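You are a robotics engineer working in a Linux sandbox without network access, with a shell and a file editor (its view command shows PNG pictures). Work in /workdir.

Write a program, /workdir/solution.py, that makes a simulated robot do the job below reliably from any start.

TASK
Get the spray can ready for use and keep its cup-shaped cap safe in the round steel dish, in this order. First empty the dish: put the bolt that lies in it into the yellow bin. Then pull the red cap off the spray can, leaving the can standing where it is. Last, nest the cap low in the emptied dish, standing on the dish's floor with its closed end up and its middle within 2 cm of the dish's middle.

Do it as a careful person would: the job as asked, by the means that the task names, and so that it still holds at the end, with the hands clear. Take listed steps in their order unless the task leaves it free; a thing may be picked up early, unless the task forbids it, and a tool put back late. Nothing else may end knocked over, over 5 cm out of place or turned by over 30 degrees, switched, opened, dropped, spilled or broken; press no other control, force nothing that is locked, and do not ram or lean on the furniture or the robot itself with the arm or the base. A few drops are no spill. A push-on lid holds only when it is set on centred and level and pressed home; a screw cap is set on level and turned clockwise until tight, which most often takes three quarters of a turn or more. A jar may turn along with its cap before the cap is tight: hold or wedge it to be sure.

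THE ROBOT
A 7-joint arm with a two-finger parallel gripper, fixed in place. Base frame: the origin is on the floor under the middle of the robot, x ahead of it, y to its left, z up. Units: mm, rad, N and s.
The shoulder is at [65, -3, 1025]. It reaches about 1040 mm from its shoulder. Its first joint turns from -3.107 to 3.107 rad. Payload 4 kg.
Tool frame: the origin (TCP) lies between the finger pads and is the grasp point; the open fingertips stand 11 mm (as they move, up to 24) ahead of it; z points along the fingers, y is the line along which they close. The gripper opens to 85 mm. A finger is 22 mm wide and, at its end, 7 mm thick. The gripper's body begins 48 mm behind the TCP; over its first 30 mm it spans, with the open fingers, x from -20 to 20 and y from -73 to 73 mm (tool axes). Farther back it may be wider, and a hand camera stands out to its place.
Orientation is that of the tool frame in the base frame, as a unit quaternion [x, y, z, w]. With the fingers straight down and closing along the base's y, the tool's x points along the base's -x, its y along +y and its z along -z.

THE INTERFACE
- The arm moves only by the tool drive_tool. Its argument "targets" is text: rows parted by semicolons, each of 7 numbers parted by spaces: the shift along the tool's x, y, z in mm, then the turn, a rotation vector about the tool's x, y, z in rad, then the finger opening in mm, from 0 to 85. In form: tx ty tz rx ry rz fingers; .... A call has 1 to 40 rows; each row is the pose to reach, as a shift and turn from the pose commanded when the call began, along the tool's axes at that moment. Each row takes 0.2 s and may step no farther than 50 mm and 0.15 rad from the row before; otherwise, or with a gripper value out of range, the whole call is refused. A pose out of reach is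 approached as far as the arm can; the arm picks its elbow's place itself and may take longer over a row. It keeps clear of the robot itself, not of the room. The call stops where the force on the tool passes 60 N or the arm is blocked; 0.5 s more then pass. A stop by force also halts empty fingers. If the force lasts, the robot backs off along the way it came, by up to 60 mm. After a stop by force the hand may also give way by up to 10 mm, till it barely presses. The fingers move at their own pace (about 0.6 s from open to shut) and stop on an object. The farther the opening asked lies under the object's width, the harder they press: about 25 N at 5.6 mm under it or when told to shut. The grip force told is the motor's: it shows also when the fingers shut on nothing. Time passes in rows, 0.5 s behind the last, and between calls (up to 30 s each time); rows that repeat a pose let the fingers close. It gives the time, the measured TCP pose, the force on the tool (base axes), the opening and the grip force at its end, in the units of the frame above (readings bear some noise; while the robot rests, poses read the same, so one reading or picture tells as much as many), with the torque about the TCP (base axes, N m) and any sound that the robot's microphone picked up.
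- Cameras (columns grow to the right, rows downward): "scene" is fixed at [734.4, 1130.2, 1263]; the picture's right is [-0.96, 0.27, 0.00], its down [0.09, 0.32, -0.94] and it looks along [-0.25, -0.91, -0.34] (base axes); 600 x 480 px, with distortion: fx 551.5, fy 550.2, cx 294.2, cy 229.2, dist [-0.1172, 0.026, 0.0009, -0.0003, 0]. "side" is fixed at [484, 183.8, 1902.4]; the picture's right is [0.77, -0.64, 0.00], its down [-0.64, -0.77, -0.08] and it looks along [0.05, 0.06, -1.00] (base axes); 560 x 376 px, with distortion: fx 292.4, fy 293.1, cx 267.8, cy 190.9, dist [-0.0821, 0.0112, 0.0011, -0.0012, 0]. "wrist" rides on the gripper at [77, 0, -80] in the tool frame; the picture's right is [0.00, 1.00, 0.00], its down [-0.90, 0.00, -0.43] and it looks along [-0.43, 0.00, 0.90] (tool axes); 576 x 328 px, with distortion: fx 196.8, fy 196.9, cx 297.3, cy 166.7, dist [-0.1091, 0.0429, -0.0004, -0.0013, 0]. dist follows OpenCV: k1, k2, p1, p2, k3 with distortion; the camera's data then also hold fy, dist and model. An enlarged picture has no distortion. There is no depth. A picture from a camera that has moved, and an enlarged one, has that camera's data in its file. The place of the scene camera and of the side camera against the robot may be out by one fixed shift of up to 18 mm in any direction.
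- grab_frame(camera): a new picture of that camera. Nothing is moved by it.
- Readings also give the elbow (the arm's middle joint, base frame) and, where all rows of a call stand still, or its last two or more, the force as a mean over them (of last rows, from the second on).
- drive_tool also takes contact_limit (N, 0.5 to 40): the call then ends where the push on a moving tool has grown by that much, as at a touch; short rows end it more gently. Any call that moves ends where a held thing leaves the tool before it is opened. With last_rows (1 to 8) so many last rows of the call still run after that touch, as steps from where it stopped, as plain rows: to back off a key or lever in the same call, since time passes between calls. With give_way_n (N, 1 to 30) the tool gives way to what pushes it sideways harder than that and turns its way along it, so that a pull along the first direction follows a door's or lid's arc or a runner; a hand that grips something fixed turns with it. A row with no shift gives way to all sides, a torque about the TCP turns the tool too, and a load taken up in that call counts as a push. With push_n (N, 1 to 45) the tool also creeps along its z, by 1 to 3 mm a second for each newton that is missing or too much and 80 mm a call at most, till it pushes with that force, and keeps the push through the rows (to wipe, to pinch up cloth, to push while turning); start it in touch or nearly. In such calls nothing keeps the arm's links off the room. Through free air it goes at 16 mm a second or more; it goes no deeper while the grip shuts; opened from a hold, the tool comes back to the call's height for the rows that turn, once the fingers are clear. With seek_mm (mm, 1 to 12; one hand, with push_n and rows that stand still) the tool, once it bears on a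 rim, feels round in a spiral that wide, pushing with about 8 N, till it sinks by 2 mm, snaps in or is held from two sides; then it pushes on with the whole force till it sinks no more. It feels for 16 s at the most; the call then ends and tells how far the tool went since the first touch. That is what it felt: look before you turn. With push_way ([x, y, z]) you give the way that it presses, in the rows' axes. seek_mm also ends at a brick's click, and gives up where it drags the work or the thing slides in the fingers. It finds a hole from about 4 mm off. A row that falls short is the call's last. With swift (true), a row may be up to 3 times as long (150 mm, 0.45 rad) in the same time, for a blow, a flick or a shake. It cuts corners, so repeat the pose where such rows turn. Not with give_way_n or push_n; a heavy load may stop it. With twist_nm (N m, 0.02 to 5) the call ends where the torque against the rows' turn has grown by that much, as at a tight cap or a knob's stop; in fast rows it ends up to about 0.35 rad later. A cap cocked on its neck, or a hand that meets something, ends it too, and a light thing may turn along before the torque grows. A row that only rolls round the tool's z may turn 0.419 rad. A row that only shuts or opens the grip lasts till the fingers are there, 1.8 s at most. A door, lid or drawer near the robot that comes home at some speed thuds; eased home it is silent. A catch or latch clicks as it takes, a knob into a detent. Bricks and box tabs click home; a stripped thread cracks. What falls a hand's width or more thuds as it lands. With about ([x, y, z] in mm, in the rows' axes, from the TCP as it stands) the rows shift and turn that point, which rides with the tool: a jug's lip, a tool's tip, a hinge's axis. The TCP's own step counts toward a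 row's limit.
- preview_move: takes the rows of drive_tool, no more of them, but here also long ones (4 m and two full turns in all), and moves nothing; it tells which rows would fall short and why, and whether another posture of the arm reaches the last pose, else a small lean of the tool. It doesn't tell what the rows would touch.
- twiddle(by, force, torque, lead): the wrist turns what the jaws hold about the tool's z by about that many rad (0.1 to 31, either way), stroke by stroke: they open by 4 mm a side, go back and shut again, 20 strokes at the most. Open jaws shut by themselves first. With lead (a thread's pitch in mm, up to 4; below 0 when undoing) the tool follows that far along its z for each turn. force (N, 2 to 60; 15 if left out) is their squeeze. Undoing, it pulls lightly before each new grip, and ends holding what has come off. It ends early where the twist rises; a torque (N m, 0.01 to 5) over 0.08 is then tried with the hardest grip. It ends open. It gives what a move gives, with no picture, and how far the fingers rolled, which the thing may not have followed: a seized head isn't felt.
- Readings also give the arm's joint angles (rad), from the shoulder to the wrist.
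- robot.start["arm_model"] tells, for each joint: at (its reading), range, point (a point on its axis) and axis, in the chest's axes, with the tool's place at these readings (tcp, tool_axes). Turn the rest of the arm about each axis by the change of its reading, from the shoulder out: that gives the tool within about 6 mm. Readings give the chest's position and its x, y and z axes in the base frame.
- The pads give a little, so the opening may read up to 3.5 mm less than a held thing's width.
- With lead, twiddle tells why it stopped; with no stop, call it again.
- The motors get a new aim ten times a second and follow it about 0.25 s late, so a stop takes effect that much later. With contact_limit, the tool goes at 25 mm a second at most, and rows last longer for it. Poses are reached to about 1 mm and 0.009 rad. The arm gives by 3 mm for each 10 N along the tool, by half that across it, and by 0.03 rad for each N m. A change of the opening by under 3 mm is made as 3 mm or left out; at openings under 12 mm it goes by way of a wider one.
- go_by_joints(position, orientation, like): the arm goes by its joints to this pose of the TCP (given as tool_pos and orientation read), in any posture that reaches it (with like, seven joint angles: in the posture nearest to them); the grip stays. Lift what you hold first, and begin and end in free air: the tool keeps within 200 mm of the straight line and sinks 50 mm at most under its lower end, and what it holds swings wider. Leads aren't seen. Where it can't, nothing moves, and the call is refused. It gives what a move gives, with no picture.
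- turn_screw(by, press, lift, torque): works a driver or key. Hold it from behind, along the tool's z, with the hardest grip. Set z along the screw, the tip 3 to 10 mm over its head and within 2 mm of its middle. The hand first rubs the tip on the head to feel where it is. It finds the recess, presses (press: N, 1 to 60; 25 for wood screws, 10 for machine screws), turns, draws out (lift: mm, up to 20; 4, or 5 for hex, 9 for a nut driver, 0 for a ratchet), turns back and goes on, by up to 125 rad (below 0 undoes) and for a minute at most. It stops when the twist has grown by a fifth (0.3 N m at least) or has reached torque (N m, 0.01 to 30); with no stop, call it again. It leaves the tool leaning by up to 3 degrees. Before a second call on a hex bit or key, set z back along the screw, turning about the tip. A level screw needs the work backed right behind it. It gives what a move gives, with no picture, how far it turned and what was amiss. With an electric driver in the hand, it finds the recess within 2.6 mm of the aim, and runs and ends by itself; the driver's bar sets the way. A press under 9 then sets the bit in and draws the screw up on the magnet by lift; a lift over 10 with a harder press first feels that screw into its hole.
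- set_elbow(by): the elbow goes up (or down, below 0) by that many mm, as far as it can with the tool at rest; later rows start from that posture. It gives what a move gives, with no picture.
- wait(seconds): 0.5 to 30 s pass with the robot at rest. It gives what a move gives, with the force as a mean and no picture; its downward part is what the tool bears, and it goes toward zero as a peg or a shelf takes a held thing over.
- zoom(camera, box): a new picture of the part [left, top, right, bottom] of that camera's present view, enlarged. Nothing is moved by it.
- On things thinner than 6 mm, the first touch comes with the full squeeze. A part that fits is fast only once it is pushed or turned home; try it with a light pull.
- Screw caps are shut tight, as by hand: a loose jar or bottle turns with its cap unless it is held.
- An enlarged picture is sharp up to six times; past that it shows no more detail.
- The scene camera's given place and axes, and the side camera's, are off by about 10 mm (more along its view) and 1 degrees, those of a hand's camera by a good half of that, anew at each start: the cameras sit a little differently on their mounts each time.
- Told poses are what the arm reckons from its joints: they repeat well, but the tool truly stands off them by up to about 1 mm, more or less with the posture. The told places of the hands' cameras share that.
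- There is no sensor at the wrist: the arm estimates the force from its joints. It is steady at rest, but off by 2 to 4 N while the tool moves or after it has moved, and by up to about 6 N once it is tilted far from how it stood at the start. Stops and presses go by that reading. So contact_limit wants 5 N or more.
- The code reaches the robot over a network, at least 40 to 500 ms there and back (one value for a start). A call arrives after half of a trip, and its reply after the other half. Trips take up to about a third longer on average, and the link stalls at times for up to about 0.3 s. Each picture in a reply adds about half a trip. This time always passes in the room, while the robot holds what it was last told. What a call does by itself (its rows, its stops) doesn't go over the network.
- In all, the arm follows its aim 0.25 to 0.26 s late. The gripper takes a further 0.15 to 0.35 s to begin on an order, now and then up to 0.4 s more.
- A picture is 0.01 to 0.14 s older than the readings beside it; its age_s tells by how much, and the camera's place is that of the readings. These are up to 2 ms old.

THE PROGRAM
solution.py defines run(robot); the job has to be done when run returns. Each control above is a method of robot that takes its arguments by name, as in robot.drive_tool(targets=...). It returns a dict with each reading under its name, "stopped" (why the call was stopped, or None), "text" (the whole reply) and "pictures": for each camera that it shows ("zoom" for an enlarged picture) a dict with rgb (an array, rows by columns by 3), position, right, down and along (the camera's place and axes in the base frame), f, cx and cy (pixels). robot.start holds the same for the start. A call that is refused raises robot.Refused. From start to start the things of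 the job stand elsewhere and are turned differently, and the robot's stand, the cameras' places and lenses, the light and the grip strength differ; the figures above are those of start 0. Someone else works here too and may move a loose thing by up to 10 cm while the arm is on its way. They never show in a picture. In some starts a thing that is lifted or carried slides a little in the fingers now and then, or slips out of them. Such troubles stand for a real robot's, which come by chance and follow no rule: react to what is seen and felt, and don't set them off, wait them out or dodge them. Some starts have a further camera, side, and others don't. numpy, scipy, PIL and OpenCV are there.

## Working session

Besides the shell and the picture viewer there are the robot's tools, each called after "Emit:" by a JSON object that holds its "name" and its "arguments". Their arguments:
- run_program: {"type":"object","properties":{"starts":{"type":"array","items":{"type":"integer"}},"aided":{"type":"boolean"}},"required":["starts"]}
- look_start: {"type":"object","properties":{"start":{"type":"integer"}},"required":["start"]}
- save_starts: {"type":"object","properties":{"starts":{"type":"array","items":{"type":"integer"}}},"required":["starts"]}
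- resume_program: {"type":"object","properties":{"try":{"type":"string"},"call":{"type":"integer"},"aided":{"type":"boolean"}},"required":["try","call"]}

Start 0 reads:
time_s: 0.0
tool_pos: [258.5, 274.0, 1190.9]
orientation: [0.0, 1.0, 0.001, 0.002]
contact_force: [0.0, 0.0, 0.0]
wrist_torque: [0.0, 0.0, 0.0]
opening: 85.2
grasp_force: 0.1
joint angles: [1.025, 0.065, 0.094, 1.328, -0.005, 1.745, 2.21]
elbow: [79.0, 21.0, 1444.9]
chest position: [-0.1, -0.0, 1024.8]
chest axes: [[1.0, -0.0002, 0.0], [0.0002, 1.0, 0.0], [0.0, 0.0, 1.0]]
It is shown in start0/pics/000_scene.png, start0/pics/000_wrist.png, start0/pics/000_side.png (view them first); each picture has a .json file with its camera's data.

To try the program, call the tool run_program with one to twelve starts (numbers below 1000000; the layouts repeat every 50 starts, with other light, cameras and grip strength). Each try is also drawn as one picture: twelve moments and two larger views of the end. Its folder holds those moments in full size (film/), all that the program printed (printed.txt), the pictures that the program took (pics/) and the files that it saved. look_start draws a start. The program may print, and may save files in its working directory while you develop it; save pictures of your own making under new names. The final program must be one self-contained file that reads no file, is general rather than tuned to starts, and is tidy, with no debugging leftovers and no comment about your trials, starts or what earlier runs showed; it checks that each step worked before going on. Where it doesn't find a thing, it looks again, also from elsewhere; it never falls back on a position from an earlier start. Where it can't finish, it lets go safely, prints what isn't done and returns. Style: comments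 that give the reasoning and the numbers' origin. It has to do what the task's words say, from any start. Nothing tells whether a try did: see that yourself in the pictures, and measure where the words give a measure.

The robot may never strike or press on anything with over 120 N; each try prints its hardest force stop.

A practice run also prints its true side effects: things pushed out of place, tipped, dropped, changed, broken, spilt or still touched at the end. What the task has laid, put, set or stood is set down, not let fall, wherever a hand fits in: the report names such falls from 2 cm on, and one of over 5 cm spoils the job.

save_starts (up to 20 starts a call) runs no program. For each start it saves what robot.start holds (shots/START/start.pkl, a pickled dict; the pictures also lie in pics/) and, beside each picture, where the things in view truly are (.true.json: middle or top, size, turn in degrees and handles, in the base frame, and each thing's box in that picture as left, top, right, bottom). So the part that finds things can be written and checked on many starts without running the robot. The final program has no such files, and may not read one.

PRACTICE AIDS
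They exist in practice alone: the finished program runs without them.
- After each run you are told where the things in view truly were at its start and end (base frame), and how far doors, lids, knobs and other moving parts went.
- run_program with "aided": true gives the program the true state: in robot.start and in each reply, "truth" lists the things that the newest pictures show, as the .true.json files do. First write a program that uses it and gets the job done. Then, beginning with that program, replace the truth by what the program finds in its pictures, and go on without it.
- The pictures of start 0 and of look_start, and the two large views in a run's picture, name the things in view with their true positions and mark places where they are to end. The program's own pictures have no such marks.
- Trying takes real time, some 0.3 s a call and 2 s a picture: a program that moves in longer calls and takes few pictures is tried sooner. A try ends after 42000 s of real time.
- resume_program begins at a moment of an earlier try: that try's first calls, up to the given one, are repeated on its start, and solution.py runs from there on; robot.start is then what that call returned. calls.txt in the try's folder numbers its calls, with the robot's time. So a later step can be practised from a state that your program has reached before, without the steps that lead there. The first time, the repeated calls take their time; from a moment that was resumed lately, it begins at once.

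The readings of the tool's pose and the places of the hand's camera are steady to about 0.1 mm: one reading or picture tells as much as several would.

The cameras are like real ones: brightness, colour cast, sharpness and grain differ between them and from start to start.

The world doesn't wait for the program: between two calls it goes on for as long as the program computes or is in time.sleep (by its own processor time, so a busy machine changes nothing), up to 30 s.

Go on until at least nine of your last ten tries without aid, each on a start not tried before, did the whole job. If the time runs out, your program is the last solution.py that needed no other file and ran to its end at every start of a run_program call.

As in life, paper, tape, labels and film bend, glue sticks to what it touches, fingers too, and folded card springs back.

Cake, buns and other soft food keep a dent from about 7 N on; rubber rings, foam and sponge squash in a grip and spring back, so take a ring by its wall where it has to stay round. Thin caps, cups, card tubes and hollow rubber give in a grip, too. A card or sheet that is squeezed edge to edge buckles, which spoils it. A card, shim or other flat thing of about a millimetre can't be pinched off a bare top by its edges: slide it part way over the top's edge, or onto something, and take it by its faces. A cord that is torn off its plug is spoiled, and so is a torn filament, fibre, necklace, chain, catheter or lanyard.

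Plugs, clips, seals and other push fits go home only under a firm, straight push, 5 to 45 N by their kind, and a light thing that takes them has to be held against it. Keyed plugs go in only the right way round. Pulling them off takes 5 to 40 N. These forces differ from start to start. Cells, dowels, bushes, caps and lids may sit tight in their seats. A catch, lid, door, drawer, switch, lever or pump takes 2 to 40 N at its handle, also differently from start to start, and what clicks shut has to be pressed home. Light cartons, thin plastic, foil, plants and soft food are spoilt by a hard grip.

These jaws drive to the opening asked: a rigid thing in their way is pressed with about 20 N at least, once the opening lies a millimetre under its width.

```bash
cd /workdir; ls -laR . | head -50; cat start0/pics/*.json; nproc; python3 -c "import cv2,scipy,numpy;print(cv2.__version__,scipy.__version__,numpy.__version__)"
```

```text
.:
total 16
drwxr-xr-x  4 agent agent 4096 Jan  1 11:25 .
drwxr-xr-x 22 root  root  4096 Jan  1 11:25 ..
drwxr-xr-x  2 agent agent 4096 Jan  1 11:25 pics
drwxr-xr-x  3 agent agent 4096 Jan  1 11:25 start0

./pics:
total 8
drwxr-xr-x 2 agent agent 4096 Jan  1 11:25 .
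drwxr-xr-x 4 agent agent 4096 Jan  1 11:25 ..

./start0:
total 12
drwxr-xr-x 3 agent agent 4096 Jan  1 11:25 .
drwxr-xr-x 4 agent agent 4096 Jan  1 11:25 ..
drwxr-xr-x 2 agent agent 4096 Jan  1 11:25 pics

./start0/pics:
total 1012
drwxr-xr-x 2 agent agent   4096 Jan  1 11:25 .
drwxr-xr-x 3 agent agent   4096 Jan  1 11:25 ..
-rw-r--r-- 1 agent agent    274 Jan  1  1970 000_scene.json
-rw-r--r-- 1 agent agent 462054 Jan  1  1970 000_scene.png
-rw-r--r-- 1 agent agent    274 Jan  1  1970 000_side.json
-rw-r--r-- 1 agent agent 330243 Jan  1  1970 000_side.png
-rw-r--r-- 1 agent agent    273 Jan  1  1970 000_wrist.json
-rw-r--r-- 1 agent agent 218767 Jan  1  1970 000_wrist.png
{"position": [734.4, 1130.2, 1263.0], "right": [-0.963, 0.2695, 0.0], "down": [0.0903, 0.3228, -0.9422], "along": [-0.2539, -0.9073, -0.3352], "f": 551.5, "cx": 294.2, "cy": 229.2, "fy": 550.2, "dist": [-0.1172, 0.026, 0.0009, -0.0003, 0], "model": "radial", "age_s": 0.105}{"position": [484.0, 183.8, 1902.4], "right": [0.7692, -0.6391, 0.0], "down": [-0.6368, -0.7664, -0.084], "along": [0.0537, 0.0646, -0.9965], "f": 292.4, "cx": 267.8, "cy": 190.9, "fy": 293.1, "dist": [-0.0821, 0.0112, 0.0011, -0.0012, 0], "model": "radial", "age_s": 0.106}{"position": [181.2, 273.8, 1270.3], "right": [0.0007, 1.0, 0.0021], "down": [0.9017, -0.0016, 0.4323], "along": [0.4323, 0.0016, -0.9017], "f": 196.8, "cx": 297.3, "cy": 166.7, "fy": 196.9, "dist": [-0.1091, 0.0429, -0.0004, -0.0013, 0], "model": "radial", "age_s": 0.083}2
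4.12.0 1.16.1 2.3.5
```

View /workdir/start0/pics/000_scene.png

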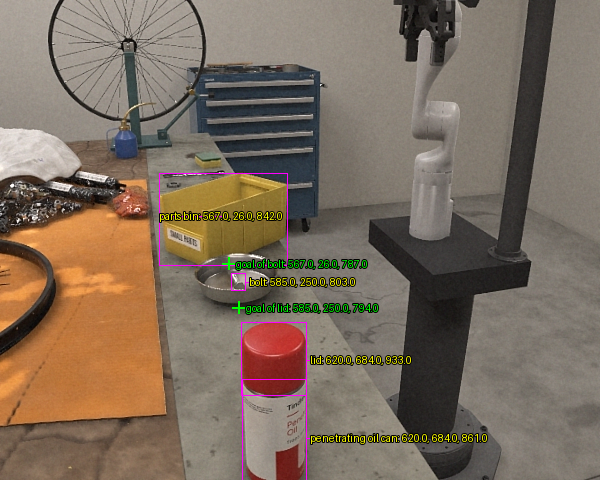

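View /workdir/start0/pics/000_wrist.png

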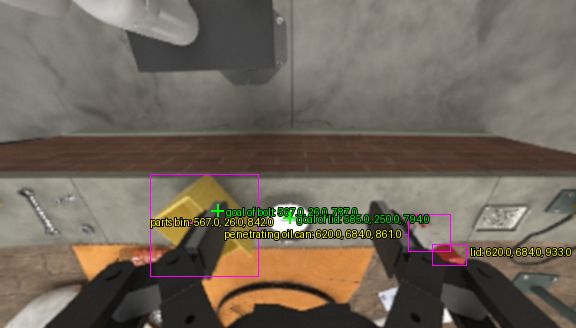

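View /workdir/start0/pics/000_side.png

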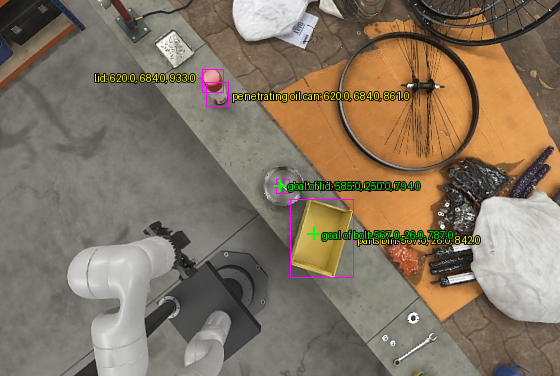

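Emit:
{"name": "save_starts", "arguments": {"starts": [0,1,2,3,4,5,6,7,8,9,10,11,12,13,14,15,16,17,18,19]}}

```text
shots/0: start.pkl, pics/000_scene.true.json, pics/000_wrist.true.json, pics/000_side.true.json
shots/1: start.pkl, pics/000_scene.true.json, pics/000_wrist.true.json, pics/000_side.true.json
shots/2: start.pkl, pics/000_scene.true.json, pics/000_wrist.true.json, pics/000_side.true.json
shots/3: start.pkl, pics/000_scene.true.json, pics/000_wrist.true.json, pics/000_side.true.json
shots/4: start.pkl, pics/000_scene.true.json, pics/000_wrist.true.json, pics/000_side.true.json
shots/5: start.pkl, pics/000_scene.true.json, pics/000_wrist.true.json, pics/000_side.true.json
shots/6: start.pkl, pics/000_scene.true.json, pics/000_wrist.true.json, pics/000_side.true.json
shots/7: start.pkl, pics/000_scene.true.json, pics/000_wrist.true.json, pics/000_side.true.json
shots/8: start.pkl, pics/000_scene.true.json, pics/000_wrist.true.json, pics/000_side.true.json
shots/9: start.pkl, pics/000_scene.true.json, pics/000_wrist.true.json, pics/000_side.true.json
shots/10: start.pkl, pics/000_scene.true.json, pics/000_wrist.true.json, pics/000_side.true.json
shots/11: start.pkl, pics/000_scene.true.json, pics/000_wrist.true.json, pics/000_side.true.json
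shots/12: start.pkl, pics/000_scene.true.json, pics/000_wrist.true.json, pics/000_side.true.json
shots/13: start.pkl, pics/000_scene.true.json, pics/000_wrist.true.json, pics/000_side.true.json
shots/14: start.pkl, pics/000_scene.true.json, pics/000_wrist.true.json, pics/000_side.true.json
shots/15: start.pkl, pics/000_scene.true.json, pics/000_wrist.true.json, pics/000_side.true.json
shots/16: start.pkl, pics/000_scene.true.json, pics/000_wrist.true.json, pics/000_side.true.json
shots/17: start.pkl, pics/000_scene.true.json, pics/000_wrist.true.json, pics/000_side.true.json
shots/18: start.pkl, pics/000_scene.true.json, pics/000_wrist.true.json, pics/000_side.true.json
shots/19: start.pkl, pics/000_scene.true.json, pics/000_wrist.true.json, pics/000_side.true.json
```

```bash
cd /workdir; ls shots/0 shots/0/pics; cat shots/0/pics/*.true.json; echo; python3 -c "
import pickle
s=pickle.load(open('shots/0/start.pkl','rb'))
for k,v in s.items():
    if k=='pictures':
        for c,p in v.items(): print(c,{a:(b if a!='rgb' else b.shape) for a,b in p.items()})
    else: print(k,v)
"
```

```text
shots/0:
pics
start.pkl

shots/0/pics:
000_scene.json
000_scene.png
000_scene.true.json
000_side.json
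000_side.png
000_side.true.json
000_wrist.json
000_wrist.png
000_wrist.true.json
{"time_s": 0.0, "things": [{"name": "bolt", "centre": [585.0, 250.0, 803.0], "size": [58.0, 20.0, 17.0], "yaw": -90.0, "tilt": 0, "foot_top_z": [794.0, 811.0], "box": [231, 273, 245, 290]}, {"name": "parts bin", "centre": [567.0, 26.0, 842.0], "size": [150.0, 235.0, 125.0], "yaw": 123.0, "tilt": 0, "foot_top_z": [780.0, 905.0], "handles": [[662.0, 89.0, 845.0]], "box": [159, 173, 287, 265]}, {"name": "penetrating oil can", "centre": [620.0, 684.0, 861.0], "size": [66.0, 66.0, 162.0], "yaw": -120.0, "tilt": 0, "foot_top_z": [780.0, 941.0], "box": [242, 379, 306, 492]}, {"name": "lid", "centre": [620.0, 684.0, 933.0], "size": [66.0, 66.0, 46.0], "yaw": -120.0, "tilt": 0, "foot_top_z": [910.0, 956.0], "box": [241, 322, 306, 395]}, {"name": "parts dish", "top": [585.0, 250.0, 794.0], "size": [94.0, 94.0], "yaw": -90.0}]}{"time_s": 0.0, "things": [{"name": "bolt", "centre": [585.0, 250.0, 803.0], "size": [58.0, 20.0, 17.0], "yaw": -90.0, "tilt": 0, "foot_top_z": [794.0, 811.0], "box": [276, 179, 289, 193]}, {"name": "parts bin", "centre": [567.0, 26.0, 842.0], "size": [150.0, 235.0, 125.0], "yaw": 123.0, "tilt": 0, "foot_top_z": [780.0, 905.0], "handles": [[662.0, 89.0, 845.0]], "box": [290, 199, 353, 277]}, {"name": "penetrating oil can", "centre": [620.0, 684.0, 861.0], "size": [66.0, 66.0, 162.0], "yaw": -120.0, "tilt": 0, "foot_top_z": [780.0, 941.0], "box": [206, 82, 228, 106]}, {"name": "lid", "centre": [620.0, 684.0, 933.0], "size": [66.0, 66.0, 46.0], "yaw": -120.0, "tilt": 0, "foot_top_z": [910.0, 956.0], "box": [202, 69, 223, 92]}, {"name": "parts dish", "top": [585.0, 250.0, 794.0], "size": [94.0, 94.0], "yaw": -90.0}]}{"time_s": 0.0, "things": [{"name": "bolt", "centre": [585.0, 250.0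, 803.0], "size": [58.0, 20.0, 17.0], "yaw": -90.0, "tilt": 0, "foot_top_z": [794.0, 811.0]}, {"name": "parts bin", "centre": [567.0, 26.0, 842.0], "size": [150.0, 235.0, 125.0], "yaw": 123.0, "tilt": 0, "foot_top_z": [780.0, 905.0], "handles": [[662.0, 89.0, 845.0]], "box": [150, 174, 258, 276]}, {"name": "penetrating oil can", "centre": [620.0, 684.0, 861.0], "size": [66.0, 66.0, 162.0], "yaw": -120.0, "tilt": 0, "foot_top_z": [780.0, 941.0], "box": [408, 214, 450, 251]}, {"name": "lid", "centre": [620.0, 684.0, 933.0], "size": [66.0, 66.0, 46.0], "yaw": -120.0, "tilt": 0, "foot_top_z": [910.0, 956.0], "box": [432, 244, 466, 265]}, {"name": "parts dish", "top": [585.0, 250.0, 794.0], "size": [94.0, 94.0], "yaw": -90.0}]}
stopped None
text time_s: 0.0
tool_pos: [258.5, 274.0, 1190.9]
orientation: [0.0, 1.0, 0.001, 0.002]
contact_force: [0.0, 0.0, 0.0]
wrist_torque: [0.0, 0.0, 0.0]
opening: 85.2
grasp_force: 0.1
joint angles: [1.025, 0.065, 0.094, 1.328, -0.005, 1.745, 2.21]
elbow: [79.0, 21.0, 1444.9]
chest position: [-0.1, -0.0, 1024.8]
chest axes: [[1.0, -0.0002, 0.0], [0.0002, 1.0, 0.0], [0.0, 0.0, 1.0]]
time_s 0.0
tool_pos [258.5, 274.0, 1190.9]
orientation [0.0, 1.0, 0.001, 0.002]
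contact_force [0.0, 0.0, 0.0]
wrist_torque [0.0, 0.0, 0.0]
opening 85.2
grasp_force 0.1
joint angles [1.025, 0.065, 0.094, 1.328, -0.005, 1.745, 2.21]
elbow [79.0, 21.0, 1444.9]
chest position [-0.1, -0.0, 1024.8]
chest axes [[1.0, -0.0002, 0.0], [0.0002, 1.0, 0.0], [0.0, 0.0, 1.0]]
scene {'position': array([ 734.4, 1130.2, 1263. ]), 'right': array([-0.963 ,  0.2695,  0.    ]), 'down': array([ 0.0903,  0.3228, -0.9422]), 'along': array([-0.2539, -0.9073, -0.3352]), 'f': 551.5, 'cx': 294.2, 'cy': 229.2, 'fy': 550.2, 'dist': array([-0.1172,  0.026 ,  0.0009, -0.0003,  0.    ]), 'model': 'radial', 'age_s': 0.105, 'rgb': (480, 600, 3)}
wrist {'position': array([ 181.2,  273.8, 1270.3]), 'right': array([7.0e-04, 1.0e+00, 2.1e-03]), 'down': array([ 0.9017, -0.0016,  0.4323]), 'along': array([ 0.4323,  0.0016, -0.9017]), 'f': 196.8, 'cx': 297.3, 'cy': 166.7, 'fy': 196.9, 'dist': array([-0.1091,  0.0429, -0.0004, -0.0013,  0.    ]), 'model': 'radial', 'age_s': 0.083, 'rgb': (328, 576, 3)}
side {'position': array([ 484. ,  183.8, 1902.4]), 'right': array([ 0.7692, -0.6391,  0.    ]), 'down': array([-0.6368, -0.7664, -0.084 ]), 'along': array([ 0.0537,  0.0646, -0.9965]), 'f': 292.4, 'cx': 267.8, 'cy': 190.9, 'fy': 293.1, 'dist': array([-0.0821,  0.0112,  0.0011, -0.0012,  0.    ]), 'model': 'radial', 'age_s': 0.106, 'rgb': (376, 560, 3)}
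arm_model {'at': [1.02538, 0.06405, 0.09355, 1.3282, -0.00524, 1.74585, 2.20924], 'range': [[-3.05433, 3.05433], [-2.19911, 2.19911], [-3.05433, 3.05433], [0.03491, 2.53073], [-3.05433, 3.05433], [-2.04204, 2.04204], [-3.05433, 3.05433]], 'point': [[60.0, 0.0, -128.4], [64.6, -2.8, 0.0], [77.0, 5.4, 209.9], [78.9, 20.7, 419.9], [195.9, 189.3, 456.9], [257.8, 273.2, 475.7], [258.2, 273.7, 308.3]], 'axis': [[0.0, 0.0, 1.0], [-0.8549, 0.5188, 0.0], [-0.0332, -0.0547, -0.9979], [-0.8028, 0.5962, -0.006], [-0.5859, -0.7906, -0.1778], [-0.8034, 0.5955, -0.0008], [-0.0029, -0.0025, 1.0]], 'slides': [False, False, False, False, False, False, False], 'tcp': [258.6, 274.1, 166.2], 'tool_axes': [[-1.0, -0.0006, -0.0029], [-0.0006, 1.0, 0.0025], [0.0029, 0.0025, -1.0]]}
```

Emit:
{"name": "save_starts", "arguments": {"starts": [20,21,22,23,24,25,26,27,28,29,30,31,32,33,34,35,36,37,38,39]}}

```text
shots/20: start.pkl, pics/000_scene.true.json, pics/000_wrist.true.json, pics/000_side.true.json
shots/21: start.pkl, pics/000_scene.true.json, pics/000_wrist.true.json, pics/000_side.true.json
shots/22: start.pkl, pics/000_scene.true.json, pics/000_wrist.true.json, pics/000_side.true.json
shots/23: start.pkl, pics/000_scene.true.json, pics/000_wrist.true.json, pics/000_side.true.json
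shots/24: start.pkl, pics/000_scene.true.json, pics/000_wrist.true.json, pics/000_side.true.json
shots/25: start.pkl, pics/000_scene.true.json, pics/000_wrist.true.json, pics/000_side.true.json
shots/26: start.pkl, pics/000_scene.true.json, pics/000_wrist.true.json, pics/000_side.true.json
shots/27: start.pkl, pics/000_scene.true.json, pics/000_wrist.true.json, pics/000_side.true.json
shots/28: start.pkl, pics/000_scene.true.json, pics/000_wrist.true.json, pics/000_side.true.json
shots/29: start.pkl, pics/000_scene.true.json, pics/000_wrist.true.json, pics/000_side.true.json
shots/30: start.pkl, pics/000_scene.true.json, pics/000_wrist.true.json, pics/000_side.true.json
shots/31: start.pkl, pics/000_scene.true.json, pics/000_wrist.true.json, pics/000_side.true.json
shots/32: start.pkl, pics/000_scene.true.json, pics/000_wrist.true.json, pics/000_side.true.json
shots/33: start.pkl, pics/000_scene.true.json, pics/000_wrist.true.json, pics/000_side.true.json
shots/34: start.pkl, pics/000_scene.true.json, pics/000_wrist.true.json, pics/000_side.true.json
shots/35: start.pkl, pics/000_scene.true.json, pics/000_wrist.true.json, pics/000_side.true.json
shots/36: start.pkl, pics/000_scene.true.json, pics/000_wrist.true.json, pics/000_side.true.json
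shots/37: start.pkl, pics/000_scene.true.json, pics/000_wrist.true.json, pics/000_side.true.json
shots/38: start.pkl, pics/000_scene.true.json, pics/000_wrist.true.json, pics/000_side.true.json
shots/39: start.pkl, pics/000_scene.true.json, pics/000_wrist.true.json, pics/000_side.true.json
```

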